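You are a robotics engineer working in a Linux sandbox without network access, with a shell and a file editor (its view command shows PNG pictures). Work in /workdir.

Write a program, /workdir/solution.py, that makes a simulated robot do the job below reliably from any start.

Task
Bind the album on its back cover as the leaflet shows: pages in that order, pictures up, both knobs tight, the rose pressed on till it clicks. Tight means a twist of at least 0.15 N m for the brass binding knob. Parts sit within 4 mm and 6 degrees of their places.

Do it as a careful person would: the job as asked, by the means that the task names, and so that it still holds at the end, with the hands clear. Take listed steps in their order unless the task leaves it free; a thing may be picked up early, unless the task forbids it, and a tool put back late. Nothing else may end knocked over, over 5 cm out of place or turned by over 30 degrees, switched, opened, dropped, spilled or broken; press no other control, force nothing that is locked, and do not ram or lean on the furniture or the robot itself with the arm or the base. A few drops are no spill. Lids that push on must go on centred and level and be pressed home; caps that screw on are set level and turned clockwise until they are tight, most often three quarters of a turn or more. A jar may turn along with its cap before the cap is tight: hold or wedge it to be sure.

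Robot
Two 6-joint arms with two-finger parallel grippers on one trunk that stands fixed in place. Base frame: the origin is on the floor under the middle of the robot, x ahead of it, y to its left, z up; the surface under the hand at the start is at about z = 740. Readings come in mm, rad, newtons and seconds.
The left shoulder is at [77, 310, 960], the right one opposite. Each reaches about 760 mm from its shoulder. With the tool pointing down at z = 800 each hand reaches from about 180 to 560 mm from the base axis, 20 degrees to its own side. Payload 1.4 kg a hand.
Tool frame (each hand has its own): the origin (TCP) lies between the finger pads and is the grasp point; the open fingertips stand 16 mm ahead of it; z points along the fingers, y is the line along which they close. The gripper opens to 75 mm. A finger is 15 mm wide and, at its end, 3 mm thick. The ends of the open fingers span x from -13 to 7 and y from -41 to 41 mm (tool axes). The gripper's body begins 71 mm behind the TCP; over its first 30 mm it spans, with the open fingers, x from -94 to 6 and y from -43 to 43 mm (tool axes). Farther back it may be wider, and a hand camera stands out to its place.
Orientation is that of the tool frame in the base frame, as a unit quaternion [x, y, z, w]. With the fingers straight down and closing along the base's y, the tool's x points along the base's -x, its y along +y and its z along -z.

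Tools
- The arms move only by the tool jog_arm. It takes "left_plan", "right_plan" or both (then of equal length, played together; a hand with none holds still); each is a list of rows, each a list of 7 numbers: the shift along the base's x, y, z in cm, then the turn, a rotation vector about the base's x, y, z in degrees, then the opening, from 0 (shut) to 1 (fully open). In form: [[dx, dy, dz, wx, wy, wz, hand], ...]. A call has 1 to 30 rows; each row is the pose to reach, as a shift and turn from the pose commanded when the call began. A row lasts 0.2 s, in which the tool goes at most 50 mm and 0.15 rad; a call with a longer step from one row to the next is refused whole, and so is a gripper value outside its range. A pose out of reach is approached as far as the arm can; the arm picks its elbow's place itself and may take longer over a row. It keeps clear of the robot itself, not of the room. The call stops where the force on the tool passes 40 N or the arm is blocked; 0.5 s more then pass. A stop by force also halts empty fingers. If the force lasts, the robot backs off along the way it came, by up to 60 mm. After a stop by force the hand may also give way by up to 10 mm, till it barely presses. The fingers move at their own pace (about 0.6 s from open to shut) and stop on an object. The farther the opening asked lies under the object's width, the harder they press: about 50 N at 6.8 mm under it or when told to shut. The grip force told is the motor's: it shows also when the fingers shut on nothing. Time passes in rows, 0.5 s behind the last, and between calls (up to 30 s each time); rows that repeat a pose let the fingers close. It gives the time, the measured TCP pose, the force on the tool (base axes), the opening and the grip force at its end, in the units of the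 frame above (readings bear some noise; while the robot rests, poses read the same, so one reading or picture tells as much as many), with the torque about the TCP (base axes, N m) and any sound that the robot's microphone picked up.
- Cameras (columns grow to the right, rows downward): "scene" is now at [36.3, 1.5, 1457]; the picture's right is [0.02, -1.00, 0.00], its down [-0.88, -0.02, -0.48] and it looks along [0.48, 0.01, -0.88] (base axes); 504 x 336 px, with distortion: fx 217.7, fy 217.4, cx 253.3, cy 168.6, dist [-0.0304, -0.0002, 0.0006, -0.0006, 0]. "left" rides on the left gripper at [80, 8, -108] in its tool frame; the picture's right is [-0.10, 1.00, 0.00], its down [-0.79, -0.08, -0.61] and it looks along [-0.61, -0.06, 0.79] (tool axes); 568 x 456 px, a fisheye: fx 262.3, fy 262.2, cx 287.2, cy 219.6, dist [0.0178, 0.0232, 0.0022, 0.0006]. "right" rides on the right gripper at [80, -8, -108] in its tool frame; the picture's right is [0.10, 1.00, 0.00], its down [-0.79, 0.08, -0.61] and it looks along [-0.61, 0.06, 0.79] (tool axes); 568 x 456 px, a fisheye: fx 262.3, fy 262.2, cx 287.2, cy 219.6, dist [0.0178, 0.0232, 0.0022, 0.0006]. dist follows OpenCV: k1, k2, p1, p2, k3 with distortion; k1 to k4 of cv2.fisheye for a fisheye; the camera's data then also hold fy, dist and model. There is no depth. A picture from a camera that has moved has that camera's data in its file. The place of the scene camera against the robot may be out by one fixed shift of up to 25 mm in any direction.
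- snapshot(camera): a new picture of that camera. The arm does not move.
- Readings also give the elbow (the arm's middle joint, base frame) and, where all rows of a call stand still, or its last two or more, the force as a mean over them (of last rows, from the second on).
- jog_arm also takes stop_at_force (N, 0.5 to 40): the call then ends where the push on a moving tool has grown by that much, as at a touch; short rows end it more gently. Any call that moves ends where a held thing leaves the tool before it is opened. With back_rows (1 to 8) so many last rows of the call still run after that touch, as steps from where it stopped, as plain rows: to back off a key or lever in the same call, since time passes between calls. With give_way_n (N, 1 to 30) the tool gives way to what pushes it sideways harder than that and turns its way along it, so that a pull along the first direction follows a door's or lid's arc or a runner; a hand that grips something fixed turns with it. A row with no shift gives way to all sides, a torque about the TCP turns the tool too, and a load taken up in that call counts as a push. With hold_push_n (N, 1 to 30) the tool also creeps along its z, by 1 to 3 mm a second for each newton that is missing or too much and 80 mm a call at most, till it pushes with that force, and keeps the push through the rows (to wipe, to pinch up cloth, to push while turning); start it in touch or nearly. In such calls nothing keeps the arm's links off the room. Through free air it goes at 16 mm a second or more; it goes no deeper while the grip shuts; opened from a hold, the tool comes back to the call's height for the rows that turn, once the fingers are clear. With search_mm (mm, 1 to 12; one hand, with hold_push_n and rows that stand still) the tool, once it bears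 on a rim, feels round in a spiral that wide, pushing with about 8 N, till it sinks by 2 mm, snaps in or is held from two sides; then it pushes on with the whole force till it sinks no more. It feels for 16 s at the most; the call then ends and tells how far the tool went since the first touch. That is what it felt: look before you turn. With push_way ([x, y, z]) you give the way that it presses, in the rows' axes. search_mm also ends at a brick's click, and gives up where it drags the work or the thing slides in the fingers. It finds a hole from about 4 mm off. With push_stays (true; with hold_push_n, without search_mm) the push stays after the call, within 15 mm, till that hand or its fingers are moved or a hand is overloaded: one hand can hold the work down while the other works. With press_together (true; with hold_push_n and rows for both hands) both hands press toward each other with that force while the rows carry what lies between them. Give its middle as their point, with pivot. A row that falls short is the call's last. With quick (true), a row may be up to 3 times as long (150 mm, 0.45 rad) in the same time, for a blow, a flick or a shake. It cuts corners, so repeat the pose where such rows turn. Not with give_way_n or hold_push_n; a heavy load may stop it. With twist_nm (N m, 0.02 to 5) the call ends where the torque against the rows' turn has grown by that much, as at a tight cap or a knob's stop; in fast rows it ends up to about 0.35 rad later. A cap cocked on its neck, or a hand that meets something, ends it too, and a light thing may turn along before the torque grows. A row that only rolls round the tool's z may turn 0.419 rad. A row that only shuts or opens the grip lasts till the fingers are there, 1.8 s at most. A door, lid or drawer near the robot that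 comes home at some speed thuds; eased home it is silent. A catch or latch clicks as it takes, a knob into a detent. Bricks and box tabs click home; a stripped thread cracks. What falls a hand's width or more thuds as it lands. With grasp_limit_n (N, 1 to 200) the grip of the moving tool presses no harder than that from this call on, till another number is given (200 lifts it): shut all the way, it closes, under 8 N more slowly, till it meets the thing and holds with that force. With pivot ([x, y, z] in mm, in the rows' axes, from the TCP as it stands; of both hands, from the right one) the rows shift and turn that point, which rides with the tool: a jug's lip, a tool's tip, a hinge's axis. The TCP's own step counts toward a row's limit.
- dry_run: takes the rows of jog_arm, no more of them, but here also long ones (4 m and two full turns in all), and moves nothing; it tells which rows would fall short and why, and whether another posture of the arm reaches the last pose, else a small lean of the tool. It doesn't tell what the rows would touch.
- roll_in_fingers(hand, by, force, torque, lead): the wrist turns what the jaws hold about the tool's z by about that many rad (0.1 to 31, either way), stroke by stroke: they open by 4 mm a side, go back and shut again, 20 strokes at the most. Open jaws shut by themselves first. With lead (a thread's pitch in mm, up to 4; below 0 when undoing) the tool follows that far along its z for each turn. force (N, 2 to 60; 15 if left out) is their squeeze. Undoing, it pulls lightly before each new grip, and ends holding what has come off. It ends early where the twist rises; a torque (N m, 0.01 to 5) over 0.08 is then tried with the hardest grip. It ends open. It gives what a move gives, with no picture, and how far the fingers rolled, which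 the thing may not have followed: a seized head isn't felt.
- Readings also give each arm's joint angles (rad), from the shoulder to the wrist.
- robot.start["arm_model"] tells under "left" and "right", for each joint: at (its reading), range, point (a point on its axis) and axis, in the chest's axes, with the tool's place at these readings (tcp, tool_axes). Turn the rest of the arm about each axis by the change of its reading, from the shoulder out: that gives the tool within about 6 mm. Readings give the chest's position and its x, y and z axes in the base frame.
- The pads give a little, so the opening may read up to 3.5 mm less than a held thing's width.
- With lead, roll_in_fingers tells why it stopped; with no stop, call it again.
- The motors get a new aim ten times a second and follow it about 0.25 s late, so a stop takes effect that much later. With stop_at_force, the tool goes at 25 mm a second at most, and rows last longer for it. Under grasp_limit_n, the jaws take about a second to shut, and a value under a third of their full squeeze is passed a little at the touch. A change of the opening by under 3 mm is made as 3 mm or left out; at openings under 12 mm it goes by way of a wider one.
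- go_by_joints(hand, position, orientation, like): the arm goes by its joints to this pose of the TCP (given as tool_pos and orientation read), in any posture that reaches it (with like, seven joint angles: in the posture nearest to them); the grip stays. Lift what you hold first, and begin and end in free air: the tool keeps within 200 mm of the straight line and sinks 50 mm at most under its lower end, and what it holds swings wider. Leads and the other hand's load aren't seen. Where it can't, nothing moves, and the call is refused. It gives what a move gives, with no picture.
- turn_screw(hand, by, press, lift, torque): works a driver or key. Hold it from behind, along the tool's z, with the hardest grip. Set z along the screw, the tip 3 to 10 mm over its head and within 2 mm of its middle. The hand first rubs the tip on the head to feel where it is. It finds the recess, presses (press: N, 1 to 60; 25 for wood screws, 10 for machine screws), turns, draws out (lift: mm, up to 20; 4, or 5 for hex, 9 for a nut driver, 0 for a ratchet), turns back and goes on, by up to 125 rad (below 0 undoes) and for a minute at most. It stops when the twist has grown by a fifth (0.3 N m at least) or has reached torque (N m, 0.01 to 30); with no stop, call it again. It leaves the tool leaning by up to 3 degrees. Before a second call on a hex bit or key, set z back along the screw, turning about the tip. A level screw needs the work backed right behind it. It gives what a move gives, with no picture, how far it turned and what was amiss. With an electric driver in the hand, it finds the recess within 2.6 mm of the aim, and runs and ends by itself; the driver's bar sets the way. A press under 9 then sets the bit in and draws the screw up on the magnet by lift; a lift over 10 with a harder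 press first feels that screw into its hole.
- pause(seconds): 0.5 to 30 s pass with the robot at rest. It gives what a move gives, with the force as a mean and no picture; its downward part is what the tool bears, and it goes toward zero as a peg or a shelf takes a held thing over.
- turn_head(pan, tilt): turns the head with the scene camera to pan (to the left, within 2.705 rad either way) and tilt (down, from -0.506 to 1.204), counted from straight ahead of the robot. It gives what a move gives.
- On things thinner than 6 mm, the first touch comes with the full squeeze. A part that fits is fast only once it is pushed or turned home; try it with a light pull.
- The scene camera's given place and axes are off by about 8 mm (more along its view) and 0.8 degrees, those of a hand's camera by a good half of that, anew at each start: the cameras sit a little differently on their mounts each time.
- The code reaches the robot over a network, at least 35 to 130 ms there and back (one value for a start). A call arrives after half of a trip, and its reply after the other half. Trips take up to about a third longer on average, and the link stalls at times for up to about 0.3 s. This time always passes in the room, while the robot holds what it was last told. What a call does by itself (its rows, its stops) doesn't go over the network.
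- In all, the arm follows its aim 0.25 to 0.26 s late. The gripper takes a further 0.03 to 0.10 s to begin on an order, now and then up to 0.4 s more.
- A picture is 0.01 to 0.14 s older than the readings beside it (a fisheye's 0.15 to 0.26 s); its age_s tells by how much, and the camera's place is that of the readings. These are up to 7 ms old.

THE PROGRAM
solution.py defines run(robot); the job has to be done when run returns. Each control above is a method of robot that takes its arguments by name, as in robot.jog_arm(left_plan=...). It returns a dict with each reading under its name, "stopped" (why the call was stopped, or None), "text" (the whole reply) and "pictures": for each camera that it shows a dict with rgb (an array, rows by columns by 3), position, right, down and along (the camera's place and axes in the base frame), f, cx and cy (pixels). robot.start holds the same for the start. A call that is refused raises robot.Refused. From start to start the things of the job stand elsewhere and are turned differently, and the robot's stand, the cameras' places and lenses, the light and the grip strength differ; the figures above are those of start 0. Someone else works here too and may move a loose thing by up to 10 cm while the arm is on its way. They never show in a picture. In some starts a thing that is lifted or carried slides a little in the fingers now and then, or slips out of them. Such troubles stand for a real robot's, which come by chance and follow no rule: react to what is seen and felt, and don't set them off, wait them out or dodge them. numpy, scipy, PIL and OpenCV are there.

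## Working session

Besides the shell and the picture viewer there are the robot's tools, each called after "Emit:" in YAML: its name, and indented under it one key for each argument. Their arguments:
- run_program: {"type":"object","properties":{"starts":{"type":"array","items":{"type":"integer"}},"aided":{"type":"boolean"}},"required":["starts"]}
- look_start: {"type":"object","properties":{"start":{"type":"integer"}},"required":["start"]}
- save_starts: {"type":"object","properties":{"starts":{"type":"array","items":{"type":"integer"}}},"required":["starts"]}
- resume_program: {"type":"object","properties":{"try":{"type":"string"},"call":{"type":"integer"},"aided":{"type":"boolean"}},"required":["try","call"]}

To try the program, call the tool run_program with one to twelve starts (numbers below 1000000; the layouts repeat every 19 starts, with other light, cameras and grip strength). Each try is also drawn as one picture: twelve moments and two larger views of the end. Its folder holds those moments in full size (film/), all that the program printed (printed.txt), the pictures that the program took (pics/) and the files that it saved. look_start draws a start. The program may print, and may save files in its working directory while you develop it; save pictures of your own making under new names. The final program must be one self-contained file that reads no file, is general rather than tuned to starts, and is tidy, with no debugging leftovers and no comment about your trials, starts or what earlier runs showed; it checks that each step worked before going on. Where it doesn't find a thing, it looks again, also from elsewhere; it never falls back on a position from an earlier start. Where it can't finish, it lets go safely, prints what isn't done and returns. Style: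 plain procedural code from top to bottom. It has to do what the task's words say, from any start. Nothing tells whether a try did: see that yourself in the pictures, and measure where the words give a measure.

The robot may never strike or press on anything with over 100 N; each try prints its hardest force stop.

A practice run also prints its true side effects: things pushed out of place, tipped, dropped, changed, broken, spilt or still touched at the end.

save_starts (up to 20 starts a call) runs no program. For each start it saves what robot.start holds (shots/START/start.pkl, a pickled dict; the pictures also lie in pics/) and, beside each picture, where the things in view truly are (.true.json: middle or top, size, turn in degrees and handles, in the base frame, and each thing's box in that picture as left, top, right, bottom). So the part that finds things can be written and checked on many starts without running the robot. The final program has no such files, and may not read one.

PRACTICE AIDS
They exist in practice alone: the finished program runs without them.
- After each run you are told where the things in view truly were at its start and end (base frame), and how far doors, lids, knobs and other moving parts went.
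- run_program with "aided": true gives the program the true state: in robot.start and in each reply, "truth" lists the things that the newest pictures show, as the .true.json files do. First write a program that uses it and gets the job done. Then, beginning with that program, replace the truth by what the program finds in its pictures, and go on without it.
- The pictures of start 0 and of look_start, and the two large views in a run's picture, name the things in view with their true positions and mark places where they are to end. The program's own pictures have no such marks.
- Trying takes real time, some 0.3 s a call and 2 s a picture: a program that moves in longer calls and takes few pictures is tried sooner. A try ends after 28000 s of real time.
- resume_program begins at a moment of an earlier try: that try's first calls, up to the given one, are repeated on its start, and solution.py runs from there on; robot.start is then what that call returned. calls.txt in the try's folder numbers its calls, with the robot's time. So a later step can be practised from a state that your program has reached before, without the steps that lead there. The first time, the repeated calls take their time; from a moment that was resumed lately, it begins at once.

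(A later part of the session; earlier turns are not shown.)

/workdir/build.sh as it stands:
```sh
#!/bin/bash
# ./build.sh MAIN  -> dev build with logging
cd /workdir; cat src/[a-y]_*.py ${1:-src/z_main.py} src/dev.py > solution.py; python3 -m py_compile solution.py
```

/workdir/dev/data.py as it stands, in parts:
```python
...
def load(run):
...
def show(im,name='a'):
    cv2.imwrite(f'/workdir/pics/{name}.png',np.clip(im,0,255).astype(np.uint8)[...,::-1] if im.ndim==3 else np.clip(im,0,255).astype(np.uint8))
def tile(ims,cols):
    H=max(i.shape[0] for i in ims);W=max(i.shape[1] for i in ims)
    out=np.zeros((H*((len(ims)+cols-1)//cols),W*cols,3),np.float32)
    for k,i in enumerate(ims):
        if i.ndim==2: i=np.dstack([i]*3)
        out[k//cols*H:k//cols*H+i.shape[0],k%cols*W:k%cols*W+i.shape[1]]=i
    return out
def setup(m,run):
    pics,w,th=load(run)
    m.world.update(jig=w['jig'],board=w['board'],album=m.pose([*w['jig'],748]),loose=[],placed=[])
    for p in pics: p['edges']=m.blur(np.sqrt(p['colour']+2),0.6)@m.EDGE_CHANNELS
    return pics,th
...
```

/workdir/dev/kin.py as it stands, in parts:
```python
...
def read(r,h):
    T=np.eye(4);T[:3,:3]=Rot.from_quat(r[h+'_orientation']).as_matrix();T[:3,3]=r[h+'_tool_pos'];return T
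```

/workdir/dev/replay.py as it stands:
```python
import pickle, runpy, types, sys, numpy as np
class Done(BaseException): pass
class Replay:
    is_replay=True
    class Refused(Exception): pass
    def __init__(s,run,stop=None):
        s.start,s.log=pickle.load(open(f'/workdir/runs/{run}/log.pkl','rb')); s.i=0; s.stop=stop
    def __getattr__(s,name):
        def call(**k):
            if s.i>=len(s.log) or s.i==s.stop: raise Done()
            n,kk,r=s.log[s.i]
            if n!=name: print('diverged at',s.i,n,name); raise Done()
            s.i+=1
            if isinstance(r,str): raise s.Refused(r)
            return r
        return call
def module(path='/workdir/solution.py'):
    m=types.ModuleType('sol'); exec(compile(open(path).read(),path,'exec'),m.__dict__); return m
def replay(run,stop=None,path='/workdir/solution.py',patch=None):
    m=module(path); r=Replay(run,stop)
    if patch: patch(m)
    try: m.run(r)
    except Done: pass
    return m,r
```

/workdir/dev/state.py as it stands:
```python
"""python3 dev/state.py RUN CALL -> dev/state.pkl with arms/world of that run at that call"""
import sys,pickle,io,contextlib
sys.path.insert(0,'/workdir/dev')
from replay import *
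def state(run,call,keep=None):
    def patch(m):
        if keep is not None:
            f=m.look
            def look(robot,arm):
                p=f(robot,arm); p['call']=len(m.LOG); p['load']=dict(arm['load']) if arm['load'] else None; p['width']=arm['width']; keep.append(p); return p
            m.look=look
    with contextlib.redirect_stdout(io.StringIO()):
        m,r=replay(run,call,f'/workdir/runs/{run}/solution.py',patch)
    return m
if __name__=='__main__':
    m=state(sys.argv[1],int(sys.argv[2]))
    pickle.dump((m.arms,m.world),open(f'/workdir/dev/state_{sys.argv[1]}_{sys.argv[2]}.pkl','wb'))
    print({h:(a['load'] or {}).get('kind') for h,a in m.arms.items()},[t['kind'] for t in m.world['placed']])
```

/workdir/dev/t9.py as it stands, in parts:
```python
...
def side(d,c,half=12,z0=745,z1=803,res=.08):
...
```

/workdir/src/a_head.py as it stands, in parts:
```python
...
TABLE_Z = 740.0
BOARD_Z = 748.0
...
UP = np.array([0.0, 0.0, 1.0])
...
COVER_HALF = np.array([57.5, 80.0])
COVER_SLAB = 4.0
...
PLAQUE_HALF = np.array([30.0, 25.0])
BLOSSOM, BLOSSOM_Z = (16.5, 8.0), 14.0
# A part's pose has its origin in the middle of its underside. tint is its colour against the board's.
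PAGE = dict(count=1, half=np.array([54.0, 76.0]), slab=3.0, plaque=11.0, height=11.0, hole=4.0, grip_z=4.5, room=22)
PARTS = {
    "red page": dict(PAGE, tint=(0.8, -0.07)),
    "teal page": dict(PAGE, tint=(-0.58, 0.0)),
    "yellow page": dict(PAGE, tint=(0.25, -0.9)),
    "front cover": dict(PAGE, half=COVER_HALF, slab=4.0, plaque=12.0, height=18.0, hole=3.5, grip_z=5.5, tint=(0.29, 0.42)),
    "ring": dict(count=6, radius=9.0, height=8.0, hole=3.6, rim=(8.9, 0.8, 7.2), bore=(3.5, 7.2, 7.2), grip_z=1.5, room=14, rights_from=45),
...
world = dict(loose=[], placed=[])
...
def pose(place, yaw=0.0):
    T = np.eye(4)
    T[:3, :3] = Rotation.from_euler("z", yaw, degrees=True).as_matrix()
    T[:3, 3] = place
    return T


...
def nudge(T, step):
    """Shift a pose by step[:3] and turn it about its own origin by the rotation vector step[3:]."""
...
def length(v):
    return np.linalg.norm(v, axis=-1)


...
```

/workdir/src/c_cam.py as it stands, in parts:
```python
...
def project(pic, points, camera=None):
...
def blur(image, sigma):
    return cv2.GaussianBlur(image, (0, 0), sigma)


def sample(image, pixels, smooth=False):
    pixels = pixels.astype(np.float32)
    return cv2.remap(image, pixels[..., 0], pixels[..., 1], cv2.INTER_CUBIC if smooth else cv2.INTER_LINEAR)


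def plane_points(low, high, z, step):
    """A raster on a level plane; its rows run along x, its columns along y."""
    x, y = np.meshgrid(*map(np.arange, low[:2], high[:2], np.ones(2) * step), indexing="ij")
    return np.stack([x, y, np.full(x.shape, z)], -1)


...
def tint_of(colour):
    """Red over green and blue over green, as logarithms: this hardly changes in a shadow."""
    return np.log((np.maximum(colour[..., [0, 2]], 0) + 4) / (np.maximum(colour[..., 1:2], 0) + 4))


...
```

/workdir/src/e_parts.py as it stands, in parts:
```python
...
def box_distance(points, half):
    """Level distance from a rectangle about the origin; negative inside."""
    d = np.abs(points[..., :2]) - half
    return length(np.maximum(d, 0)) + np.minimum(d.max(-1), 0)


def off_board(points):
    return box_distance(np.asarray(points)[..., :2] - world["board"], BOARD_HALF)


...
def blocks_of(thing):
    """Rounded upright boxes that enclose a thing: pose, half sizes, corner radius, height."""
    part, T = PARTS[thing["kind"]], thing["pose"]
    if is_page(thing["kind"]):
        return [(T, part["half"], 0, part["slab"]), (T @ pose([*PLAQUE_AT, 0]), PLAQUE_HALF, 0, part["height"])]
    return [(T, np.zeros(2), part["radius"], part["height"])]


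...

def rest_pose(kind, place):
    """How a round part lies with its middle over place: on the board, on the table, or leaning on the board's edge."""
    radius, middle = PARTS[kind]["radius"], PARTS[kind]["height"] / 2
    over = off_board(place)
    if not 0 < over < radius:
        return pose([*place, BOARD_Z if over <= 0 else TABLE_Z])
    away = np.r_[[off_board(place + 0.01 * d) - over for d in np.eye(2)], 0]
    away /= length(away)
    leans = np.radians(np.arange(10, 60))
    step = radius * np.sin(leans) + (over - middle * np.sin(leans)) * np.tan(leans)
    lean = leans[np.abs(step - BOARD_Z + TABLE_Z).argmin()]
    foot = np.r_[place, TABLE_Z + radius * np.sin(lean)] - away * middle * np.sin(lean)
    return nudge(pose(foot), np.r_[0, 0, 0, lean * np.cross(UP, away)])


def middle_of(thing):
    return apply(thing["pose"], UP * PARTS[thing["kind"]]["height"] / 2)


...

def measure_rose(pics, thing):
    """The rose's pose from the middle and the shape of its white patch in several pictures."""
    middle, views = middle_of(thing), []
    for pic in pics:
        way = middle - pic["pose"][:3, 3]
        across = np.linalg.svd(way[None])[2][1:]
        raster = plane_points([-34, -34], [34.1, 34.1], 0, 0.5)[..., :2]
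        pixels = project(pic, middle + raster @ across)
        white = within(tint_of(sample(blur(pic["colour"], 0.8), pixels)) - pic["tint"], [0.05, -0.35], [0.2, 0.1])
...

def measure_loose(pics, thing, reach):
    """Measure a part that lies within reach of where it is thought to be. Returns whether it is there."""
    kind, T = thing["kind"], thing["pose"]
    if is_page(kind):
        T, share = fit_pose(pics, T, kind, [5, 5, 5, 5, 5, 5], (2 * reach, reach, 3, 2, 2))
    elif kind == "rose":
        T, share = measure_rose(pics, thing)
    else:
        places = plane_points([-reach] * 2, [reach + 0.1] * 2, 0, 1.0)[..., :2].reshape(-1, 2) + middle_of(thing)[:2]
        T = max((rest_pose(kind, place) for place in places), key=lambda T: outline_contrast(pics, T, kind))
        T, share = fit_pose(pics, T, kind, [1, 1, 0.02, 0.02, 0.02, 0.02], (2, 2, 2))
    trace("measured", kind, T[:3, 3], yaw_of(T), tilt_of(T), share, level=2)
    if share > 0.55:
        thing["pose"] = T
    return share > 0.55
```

Emit:
resume_program:
  try: "014_start11"
  call: 326
  aided: true

```text
start 11: the program ran to its end; ended at 465 s after 37 calls; force stops 0; side effects: none; picture: runs/026_start11/film.png
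truly, at the start (base frame, mm): red album page middle [545.0, -70.0, 753.0], turned -90.0 degrees; wooden spacer ring middle [335.0, 125.0, 752.0], turned -53.0 degrees; wooden spacer ring middle [394.0, 249.0, 752.0], turned 126.0 degrees; teal album page middle [395.0, 370.0, 753.0], turned -90.0 degrees; wooden spacer ring middle [349.0, 222.0, 752.0], turned 14.0 degrees; wooden spacer ring middle [367.0, 35.0, 752.0], turned 33.0 degrees; yellow album page middle [545.0, 370.0, 753.0], turned -90.0 degrees; wooden spacer ring middle [496.0, 35.0, 752.0], turned 91.0 degrees; wooden spacer ring middle [434.0, 257.0, 752.0], turned 111.0 degrees; purple front cover middle [395.0, -70.0, 757.0], turned -90.0 degrees; brass binding knob middle [406.0, 551.0, 754.0], turned 85.0 degrees; brass binding knob middle [487.0, 553.0, 754.0], turned -86.0 degrees; white cover rose middle [408.0, -200.0, 758.0], turned -83.0 degrees; album project board middle [455.0, 150.0, 746.0], turned -90.0 degrees; back cover middle [500.0, 150.0, 772.0], turned -90.0 degrees
truly, at the end (base frame, mm): red album page middle [501.0, 150.0, 757.0], turned -90.0 degrees; teal album page middle [501.0, 149.0, 768.0], turned -89.0 degrees; yellow album page middle [500.0, 152.0, 779.0], turned -90.0 degrees; purple front cover middle [499.0, 150.0, 793.0], turned -89.0 degrees; brass binding knob middle [406.0, 551.0, 754.0], turned 85.0 degrees; brass binding knob middle [487.0, 553.0, 754.0], turned -86.0 degrees; white cover rose middle [500.0, 125.0, 806.0], turned -38.0 degrees; back cover middle [500.0, 150.0, 772.0], turned -89.0 degrees; album project board middle [455.0, 150.0, 746.0], turned -90.0 degrees; album leaflet middle [771.0, 147.0, 873.0], turned -89.0 degrees
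[-1.23  1.05 -2.06 -0.35 -0.15 -0.16] (array([502., 124., 818.]), -37.0, 0) 34.1
[-1.73 -1.05 -3.51 -0.25  0.29 -0.04] (array([502., 126., 819.]), -37.0, 1) 34.1
[ 1.64  0.77  4.15  0.03 -0.2  -0.13] (array([499., 125., 811.]), -37.0, 0) 34.1
[0.38 1.11 1.82 0.3  0.04 0.17] (array([500., 124., 814.]), -38.0, 0) 34.1
[ 1.4   0.87  0.39  0.06 -0.47 -0.17] (array([502., 126., 807.]), -38.0, 1)
0 True [0.39 0.24 1.48] [0.02 0.1  0.04] dq [ 0.15  1.3  -0.46  0.43  0.14  0.25] tau [ 0.02  0.88  0.58  0.19  0.08 -0.01] []
5 True [-0.11 -0.17  5.05] [0.01 0.02 0.02] dq [0.15 4.52 2.14 4.78 0.21 0.32] tau [0.01 2.93 1.71 0.45 0.02 0.01] []
10 True [-0.01 -0.71 10.43] [0.11 0.02 0.  ] dq [-0.14  7.75  4.33  9.62 -0.13  0.24] tau [ 0.3   6.12  3.58  0.99 -0.01 -0.03] ['heard: snap']
     (array([501., 126., 806.]), -38.0, 1) (array([501., 151., 793.]), -89.0, 0) [ 1.05  0.55 -1.24 -0.02 -0.36] ['taken']
15 True [-1.08 -1.4  14.5 ] [0.25 0.02 0.03] dq [-0.07 10.28  8.6  12.26  0.19  0.02] tau [ 0.12  8.43  4.78  1.22  0.13 -0.08] []
20 True [-0.62 -0.48 19.16] [0.2  0.01 0.02] dq [ 0.01 14.47  8.77 18.35  0.48  0.38] tau [-0.07 11.29  6.63  1.87  0.15 -0.08] []
     (array([501., 126., 805.]), -38.0, 1) (array([501., 151., 793.]), -89.0, 1) [ 1.22  0.82 -1.63  0.03 -0.1 ] ['taken']
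25 True [-0.04 -0.76 23.39] [ 0.22 -0.04  0.02] dq [ 0.07 17.56 11.48 22.49  0.43  0.36] tau [ 0.29 13.86  8.21  2.39  0.03 -0.04] []
30 True [ 1.04 -0.08 27.53] [ 0.19 -0.06  0.02] dq [-0.1  20.3  13.11 27.63  0.43  0.21] tau [ 0.46 16.46  9.97  3.07 -0.05 -0.01] []
     (array([501., 126., 805.]), -38.0, 1) (array([501., 151., 792.]), -89.0, 1) [ 1.15  0.93 -1.95  0.21 -0.03] ['taken']
[-2.3 -1.9 -0.6] (array([499., 124., 807.]), -38.0, 0) (array([499., 149., 794.]), -89.0, 0)
```

```bash
cd /workdir
cat > dev/t32.py <<'E'
# collect rose views with true pose -> dev/rose.pkl
from data import *
from state import state
m=module(); out=[]
def near(pics,c):
    for p in pics:
        d=c-p['pose'][:3,3]; u,v=np.round(m.project(p,c)).astype(int)
        if m.length(d)<260 and 40<u<528 and 40<v<416 and p['free'][v,u] and p['located'] and -d[2]/m.length(d)>0.6: yield p
for run in ('007_start0','007_start12','007_start5','007_start18'):
    pics,th=setup(m,run)
    t=[x for x in th if 'rose' in x['name']][0]
    out.append((run,dict(m.world),t['centre'],t['tilt'],list(near(pics,t['centre']))))
keep=[]; s=state('023_start11',None,keep)
c=np.r_[np.array([408,-200])+s.world['album'][:2,3]-[500,150],758]
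out.append(('023',dict(s.world),c,0,list(near(keep,c))))
for o in out: print(o[0],o[2],o[3],len(o[4]))
pickle.dump(out,open('rose.pkl','wb'))
E
cd dev; cp state_014_start11_326.pkl state.pkl; python3 t32.py
cat > t33.py <<'E'
from data import *
m=module(); D=pickle.load(open('rose.pkl','rb'))
ims=[]
for run,w,c,tilt,pics in D:
    if tilt: continue
    for p in pics:
        # view along the ray, 0.25 mm per px, rows: away from camera's foot
        way=c+[0,0,3]-p['pose'][:3,3]; way/=m.length(way); r=np.cross(way,[0,0,1]); r/=m.length(r); d=np.cross(way,r)
        g=m.plane_points([-25,-25],[25,25],0,0.25)
        im=m.sample(p['colour'],m.project(p,c+[0,0,3]+g[...,:1]*d+g[...,1:2]*r),True); im=255*(np.clip(im,0,255)/np.percentile(im,99.5))**.8
        a=np.linspace(0,2*np.pi,60)[:,None]; n=np.cos(a)*r+np.sin(a)*d; M=np.array([16.5,16.5,6])**2
        q=n*M/np.sqrt((n*n*M).sum(1))[:,None]
        for x in q: cv2.circle(im,(int(100+4*x@r),int(100+4*x@d)),1,(255,0,0),-1)
        cv2.circle(im,(100,100),2,(0,0,255),-1); cv2.putText(im,'%d'%np.degrees(np.arccos(-way[2])),(2,14),0,.5,(255,255,0))
        ims.append(im)
show(tile(ims,6))
E
python3 t33.py
```

```text
007_start0 [ 557.5 -279.   758. ] 0 3
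007_start12 [ 511.5 -188.   758. ] 0 4
007_start5 [ 469.5 -338.5  752. ] 45 4
007_start18 [ 532. -425.  752.] 45 4
023 [ 419.32 -200.79  758.  ] 0 8
```

View /workdir/pics/a.png

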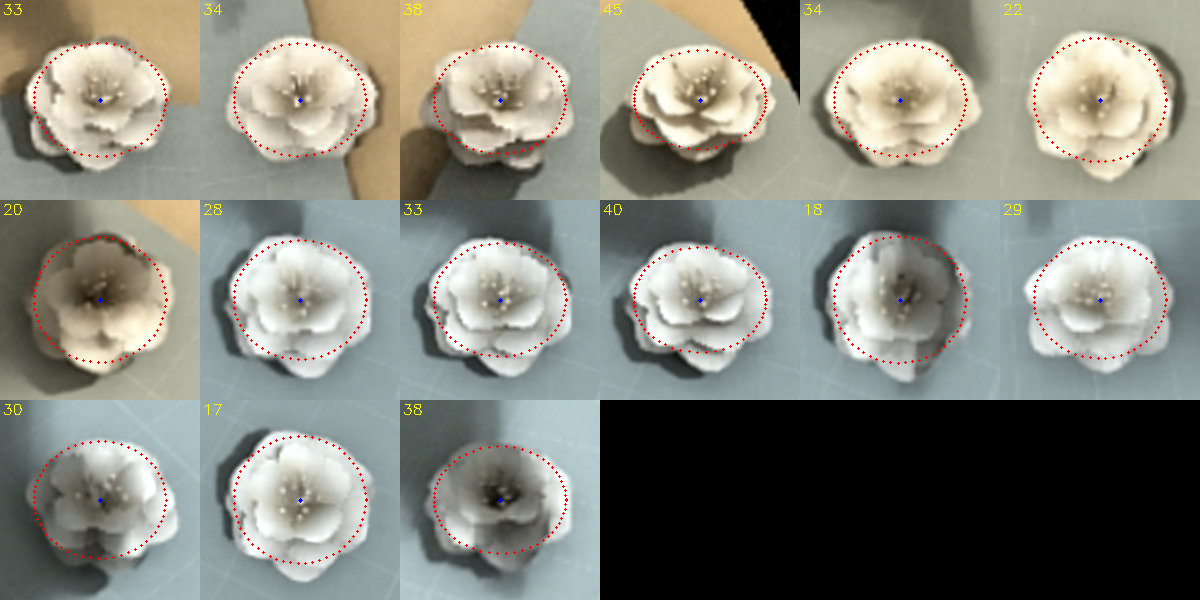

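```bash
cd /workdir/dev; cat > t34.py <<'E'
from data import *
m=module(); D=pickle.load(open('rose.pkl','rb'))
ims=[]
for run,w,c,tilt,pics in D:
    for p in pics:
        c0=c+[0,0,3]
        way=c0-p['pose'][:3,3]; way/=m.length(way); r=np.cross(way,[0,0,1]); r/=m.length(r); d=np.cross(way,r)
        g=m.plane_points([-28,-28],[28,28],0,0.35)
        col=m.sample(m.blur(p['colour'],1.0),m.project(p,c0+g[...,:1]*d+g[...,1:2]*r),True)
        t=m.tint_of(col)-p['tint']
        ims.append(np.dstack([128+t[...,0]*500,128+0*t[...,0],128+t[...,1]*500]))
show(tile(ims,8))
E
python3 t34.py
```

```text
(no output)
```

View /workdir/pics/a.png

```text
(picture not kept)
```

```bash
cd /workdir
python3 - <<'E'
s=open('src/e_parts.py').read()
a=s.index('def measure_rose'); b=s.index('def measure_loose')
new='''def rose_match(pic, middle, axes):
    """How well a rose with each of these axes fits the picture, as maps across the line of sight through middle."""
    way = middle - pic["pose"][:3, 3]
    way /= length(way)
    across = np.linalg.svd(way[None])[2][1:]
    pixels = project(pic, middle + plane_points([-44, -44], [44.1, 44.1], 0, 0.5)[..., :2] @ across)
    colour, free = sample(blur(pic["colour"], 0.8), pixels), sample(pic["free"].astype(np.float32), pixels)
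    red, blue = (tint_of(colour) - pic["tint"]).transpose(2, 0, 1)
    petal = np.where(colour.min(-1) > 235, 1, np.clip(np.minimum(red - 0.045, 0.21 - red) / 0.03, -1, 1))
    green = np.where((red < -0.05) & (blue < -0.25), 3.0, -0.7)
    petal = np.where(green > 0, -1, petal)
    raster = plane_points([-24, -24], [24.1, 24.1], 0, 0.5)[..., :2]

    def patch(axis, z, radius, half_height):
        shape = across @ (radius ** 2 * np.eye(3) + (half_height ** 2 - radius ** 2) * np.outer(axis, axis)) @ across.T
        spots = raster - across @ axis * (z - PARTS["rose"]["height"] / 2)
        return np.clip(0.5 + (1 - np.sqrt(np.sum(spots @ np.linalg.inv(shape) * spots, -1))) * radius / 2.5, 0, 1)

    maps = []
    for axis in axes:
        blossom, base = patch(axis, *BLOSSOM), patch(axis, *ROSE_BASE)
        maps.append(sum(cv2.matchTemplate(np.float32(image * free), np.float32(template / 3400), cv2.TM_CCORR)
                        for image, template in ((petal, blossom), (green, base * (1 - blossom)))))
    return across, maps


def measure_rose(pics, thing, reach):
    """The rose's pose and how well it fits. Several pictures also tell whether it stands or lies on its side."""
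    middle, axes = middle_of(thing), [thing["pose"][:3, 2]]
    if len(pics) > 1:
        axes = [UP] + [np.array([np.cos(a), np.sin(a), 1]) / np.sqrt(2) for a in np.radians(np.arange(0, 360, 10))]
    places = plane_points(middle - reach, middle + reach + 0.1, 0, 0.5)
    matches = [rose_match(pic, middle, axes) for pic in pics]
    best = -1, None, None
    for k, axis in enumerate(axes):
        heights = middle[2:] if len(pics) == 1 else np.unique(ground_height(places, thing)) + (10 if k == 0 else 12)
        for z in heights:
            spots = places + z * UP
            score = np.mean([sample(maps[k], (40 + 2 * (spots - middle) @ across.T)[..., ::-1]) for across, maps in matches], 0)
            if score.max() > best[0]:
                best = score.max(), spots[score > score.max() - 0.01].mean(0), axis
    return axis_pose(best[1], best[2], "rose"), best[0]


'''
s=s[:a]+new+s[b:]
s=s.replace('T, share = measure_rose(pics, thing)','T, share = measure_rose(pics, thing, reach)')
a=s.index('def rest_pose'); b=s.index('def middle_of')
s=s[:a]+'''def ground_height(points, thing):
    """The height of whatever lies under these points, but for the thing itself."""
    heights = np.where(off_board(points) < 0, BOARD_Z, TABLE_Z)
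    others = [other for other in world["loose"] + world["placed"] if other is not thing and other["kind"] != thing["kind"]]
    blocks = [(world["album"], COVER_HALF, 0, COVER_SLAB)] + [block for other in others for block in blocks_of(other)]
    for T, half, radius, height in blocks:
        if length(T[:2, 3] - points.reshape(-1, 3)[0, :2]) < length(half) + radius + np.ptp(points[..., 0]) + np.ptp(points[..., 1]):
            under = box_distance((points - T[:3, 3]) @ T[:3, :3], half) < radius
            heights = np.where(under, np.maximum(heights, np.round(T[2, 3] + height, 1)), heights)
    return heights


def axis_pose(middle, axis, kind, yaw=0.0):
    """The pose of a part with its middle and its axis as given."""
    turn = np.cross(UP, axis)
    turn *= np.arccos(min(axis[2], 1)) / max(length(turn), 1e-9)
    return nudge(pose(middle, yaw), np.r_[0, 0, 0, turn]) @ pose(-UP * PARTS[kind]["height"] / 2)


'''+s[a:]
open('src/e_parts.py','w').write(s)
s=open('src/a_head.py').read()
s=s.replace("BLOSSOM, BLOSSOM_Z = (16.5, 8.0), 14.0\n","# The rose as two flat balls: height of the middle, radius and half thickness.\nBLOSSOM, ROSE_BASE = (12.5, 17.5, 6.5), (3.0, 9.0, 4.0)\n")
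open('src/a_head.py','w').write(s)
E
./build.sh; cd dev; cat > t35.py <<'E'
from data import *
import itertools,time
m=module(); D=pickle.load(open('rose.pkl','rb'))
for run,w,c,tilt,pics in D:
    m.world.update(w); m.world['loose']=[]
    th=dict(kind='rose',pose=m.pose(c-[3,-4,10]))
    t0=time.time(); T,s=m.measure_rose(pics[-3:],th,10)
    print(run,'all',m.middle_of(dict(th,pose=T))-c,T[:3,2],'%.2f %.1fs'%(s,time.time()-t0))
    for pr in list(itertools.combinations(pics,2))[:6]:
        T2,s=m.measure_rose(list(pr),th,10); print('    pair',m.middle_of(dict(th,pose=T2))-c,T2[:3,2],'%.2f'%s)
    th['pose']=T
    E=[]
    for p in pics:
        T1,s=m.measure_rose([p],th,6); e=m.middle_of(dict(th,pose=T1))-c; way=(c-p['pose'][:3,3])[:2]; way/=m.length(way)
        E.append('%.1f,%.1f/%.2f'%(e[:2]@way,np.cross(way,e[:2]),s))
    print('    single (along,across)',*E)
E
python3 t35.py 2>&1 | grep -v Deprec
```

```text
  E.append('%.1f,%.1f/%.2f'%(e[:2]@way,np.cross(way,e[:2]),s))
007_start0 all [0.67 0.8  0.  ] [0. 0. 1.] 0.95 0.4s
    pair [0.61 0.75 0.  ] [0. 0. 1.] 0.96
    pair [1.19 0.5  2.  ] [-0.61  0.35  0.71] 0.96
    pair [0.95 0.65 0.  ] [0. 0. 1.] 0.94
    single (along,across) 0.1,1.3/0.96 1.0,-1.0/0.95 -0.2,1.0/0.92
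007_start12 all [ 0.17 -0.94  0.  ] [0. 0. 1.] 0.64 0.3s
    pair [-2.41 -0.11  0.  ] [0. 0. 1.] 0.50
    pair [-0.15 -0.37  0.  ] [0. 0. 1.] 0.47
    pair [0.14 1.75 0.  ] [0. 0. 1.] 0.67
    pair [-1.05 -2.45  0.  ] [0. 0. 1.] 0.54
    pair [-0.56 -0.29  0.  ] [0. 0. 1.] 0.70
    pair [ 1.58 -0.08  0.  ] [0. 0. 1.] 0.72
    single (along,across) -4.3,1.5/0.51 -3.3,-0.4/0.58 -1.9,-1.6/0.55 0.1,1.7/0.91
007_start5 all [-0.17 -0.97  0.  ] [-0.12 -0.7   0.71] 0.84 0.3s
    pair [ 0.   -0.92  0.  ] [-0.24 -0.66  0.71] 0.74
    pair [ 0.11 -0.57  0.  ] [-0.12 -0.7   0.71] 0.84
    pair [-0.14 -0.73  0.  ] [-0.12 -0.7   0.71] 0.64
    pair [ 0.55 -1.45 -2.  ] [0. 0. 1.] 0.99
    pair [-0.17 -0.97  0.  ] [-0.12 -0.7   0.71] 0.74
    pair [-0.15 -0.88  0.  ] [-0.   -0.71  0.71] 0.84
    single (along,across) 0.5,-0.1/0.63 0.3,-0.8/0.82 -0.2,-0.2/1.03 0.6,-0.4/0.64
007_start18 all [-0.07 -1.46  0.  ] [-0.24 -0.66  0.71] 0.77 0.4s
    pair [ 0.   -1.75  0.  ] [-0.35 -0.61  0.71] 0.60
    pair [-0.18 -1.47  0.  ] [-0.24 -0.66  0.71] 0.75
    pair [-0.1  -1.35  0.  ] [-0.12 -0.7   0.71] 0.57
    pair [ 0.42 -1.26  0.  ] [-0.35 -0.61  0.71] 0.85
    pair [-0.08 -1.54  0.  ] [-0.24 -0.66  0.71] 0.65
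    pair [-0.04 -1.38  0.  ] [-0.12 -0.7   0.71] 0.81
    single (along,across) 1.3,-0.7/0.51 0.5,-1.2/0.69 -0.7,-0.5/0.99 1.2,-0.5/0.62
023 all [-0.5   0.25  0.  ] [0. 0. 1.] 0.99 0.4s
    pair [0.44 0.33 2.  ] [-0.66 -0.24  0.71] 1.05
    pair [0.18 0.45 2.  ] [-0.66 -0.24  0.71] 1.01
    pair [-0.31  0.19  0.  ] [0. 0. 1.] 1.03
    pair [-0.21  0.06  0.  ] [0. 0. 1.] 1.00
    pair [-0.69  0.31  0.  ] [0. 0. 1.] 1.00
    pair [-0.31  0.19  0.  ] [0. 0. 1.] 1.05
    single (along,across) -0.2,0.3/1.02 -0.3,0.3/0.97 -0.4,0.4/0.91 -0.0,0.6/1.04 -0.2,-0.3/1.00 -0.6,-0.2/0.99 -0.3,0.3/1.08 -0.1,0.6/0.90
```

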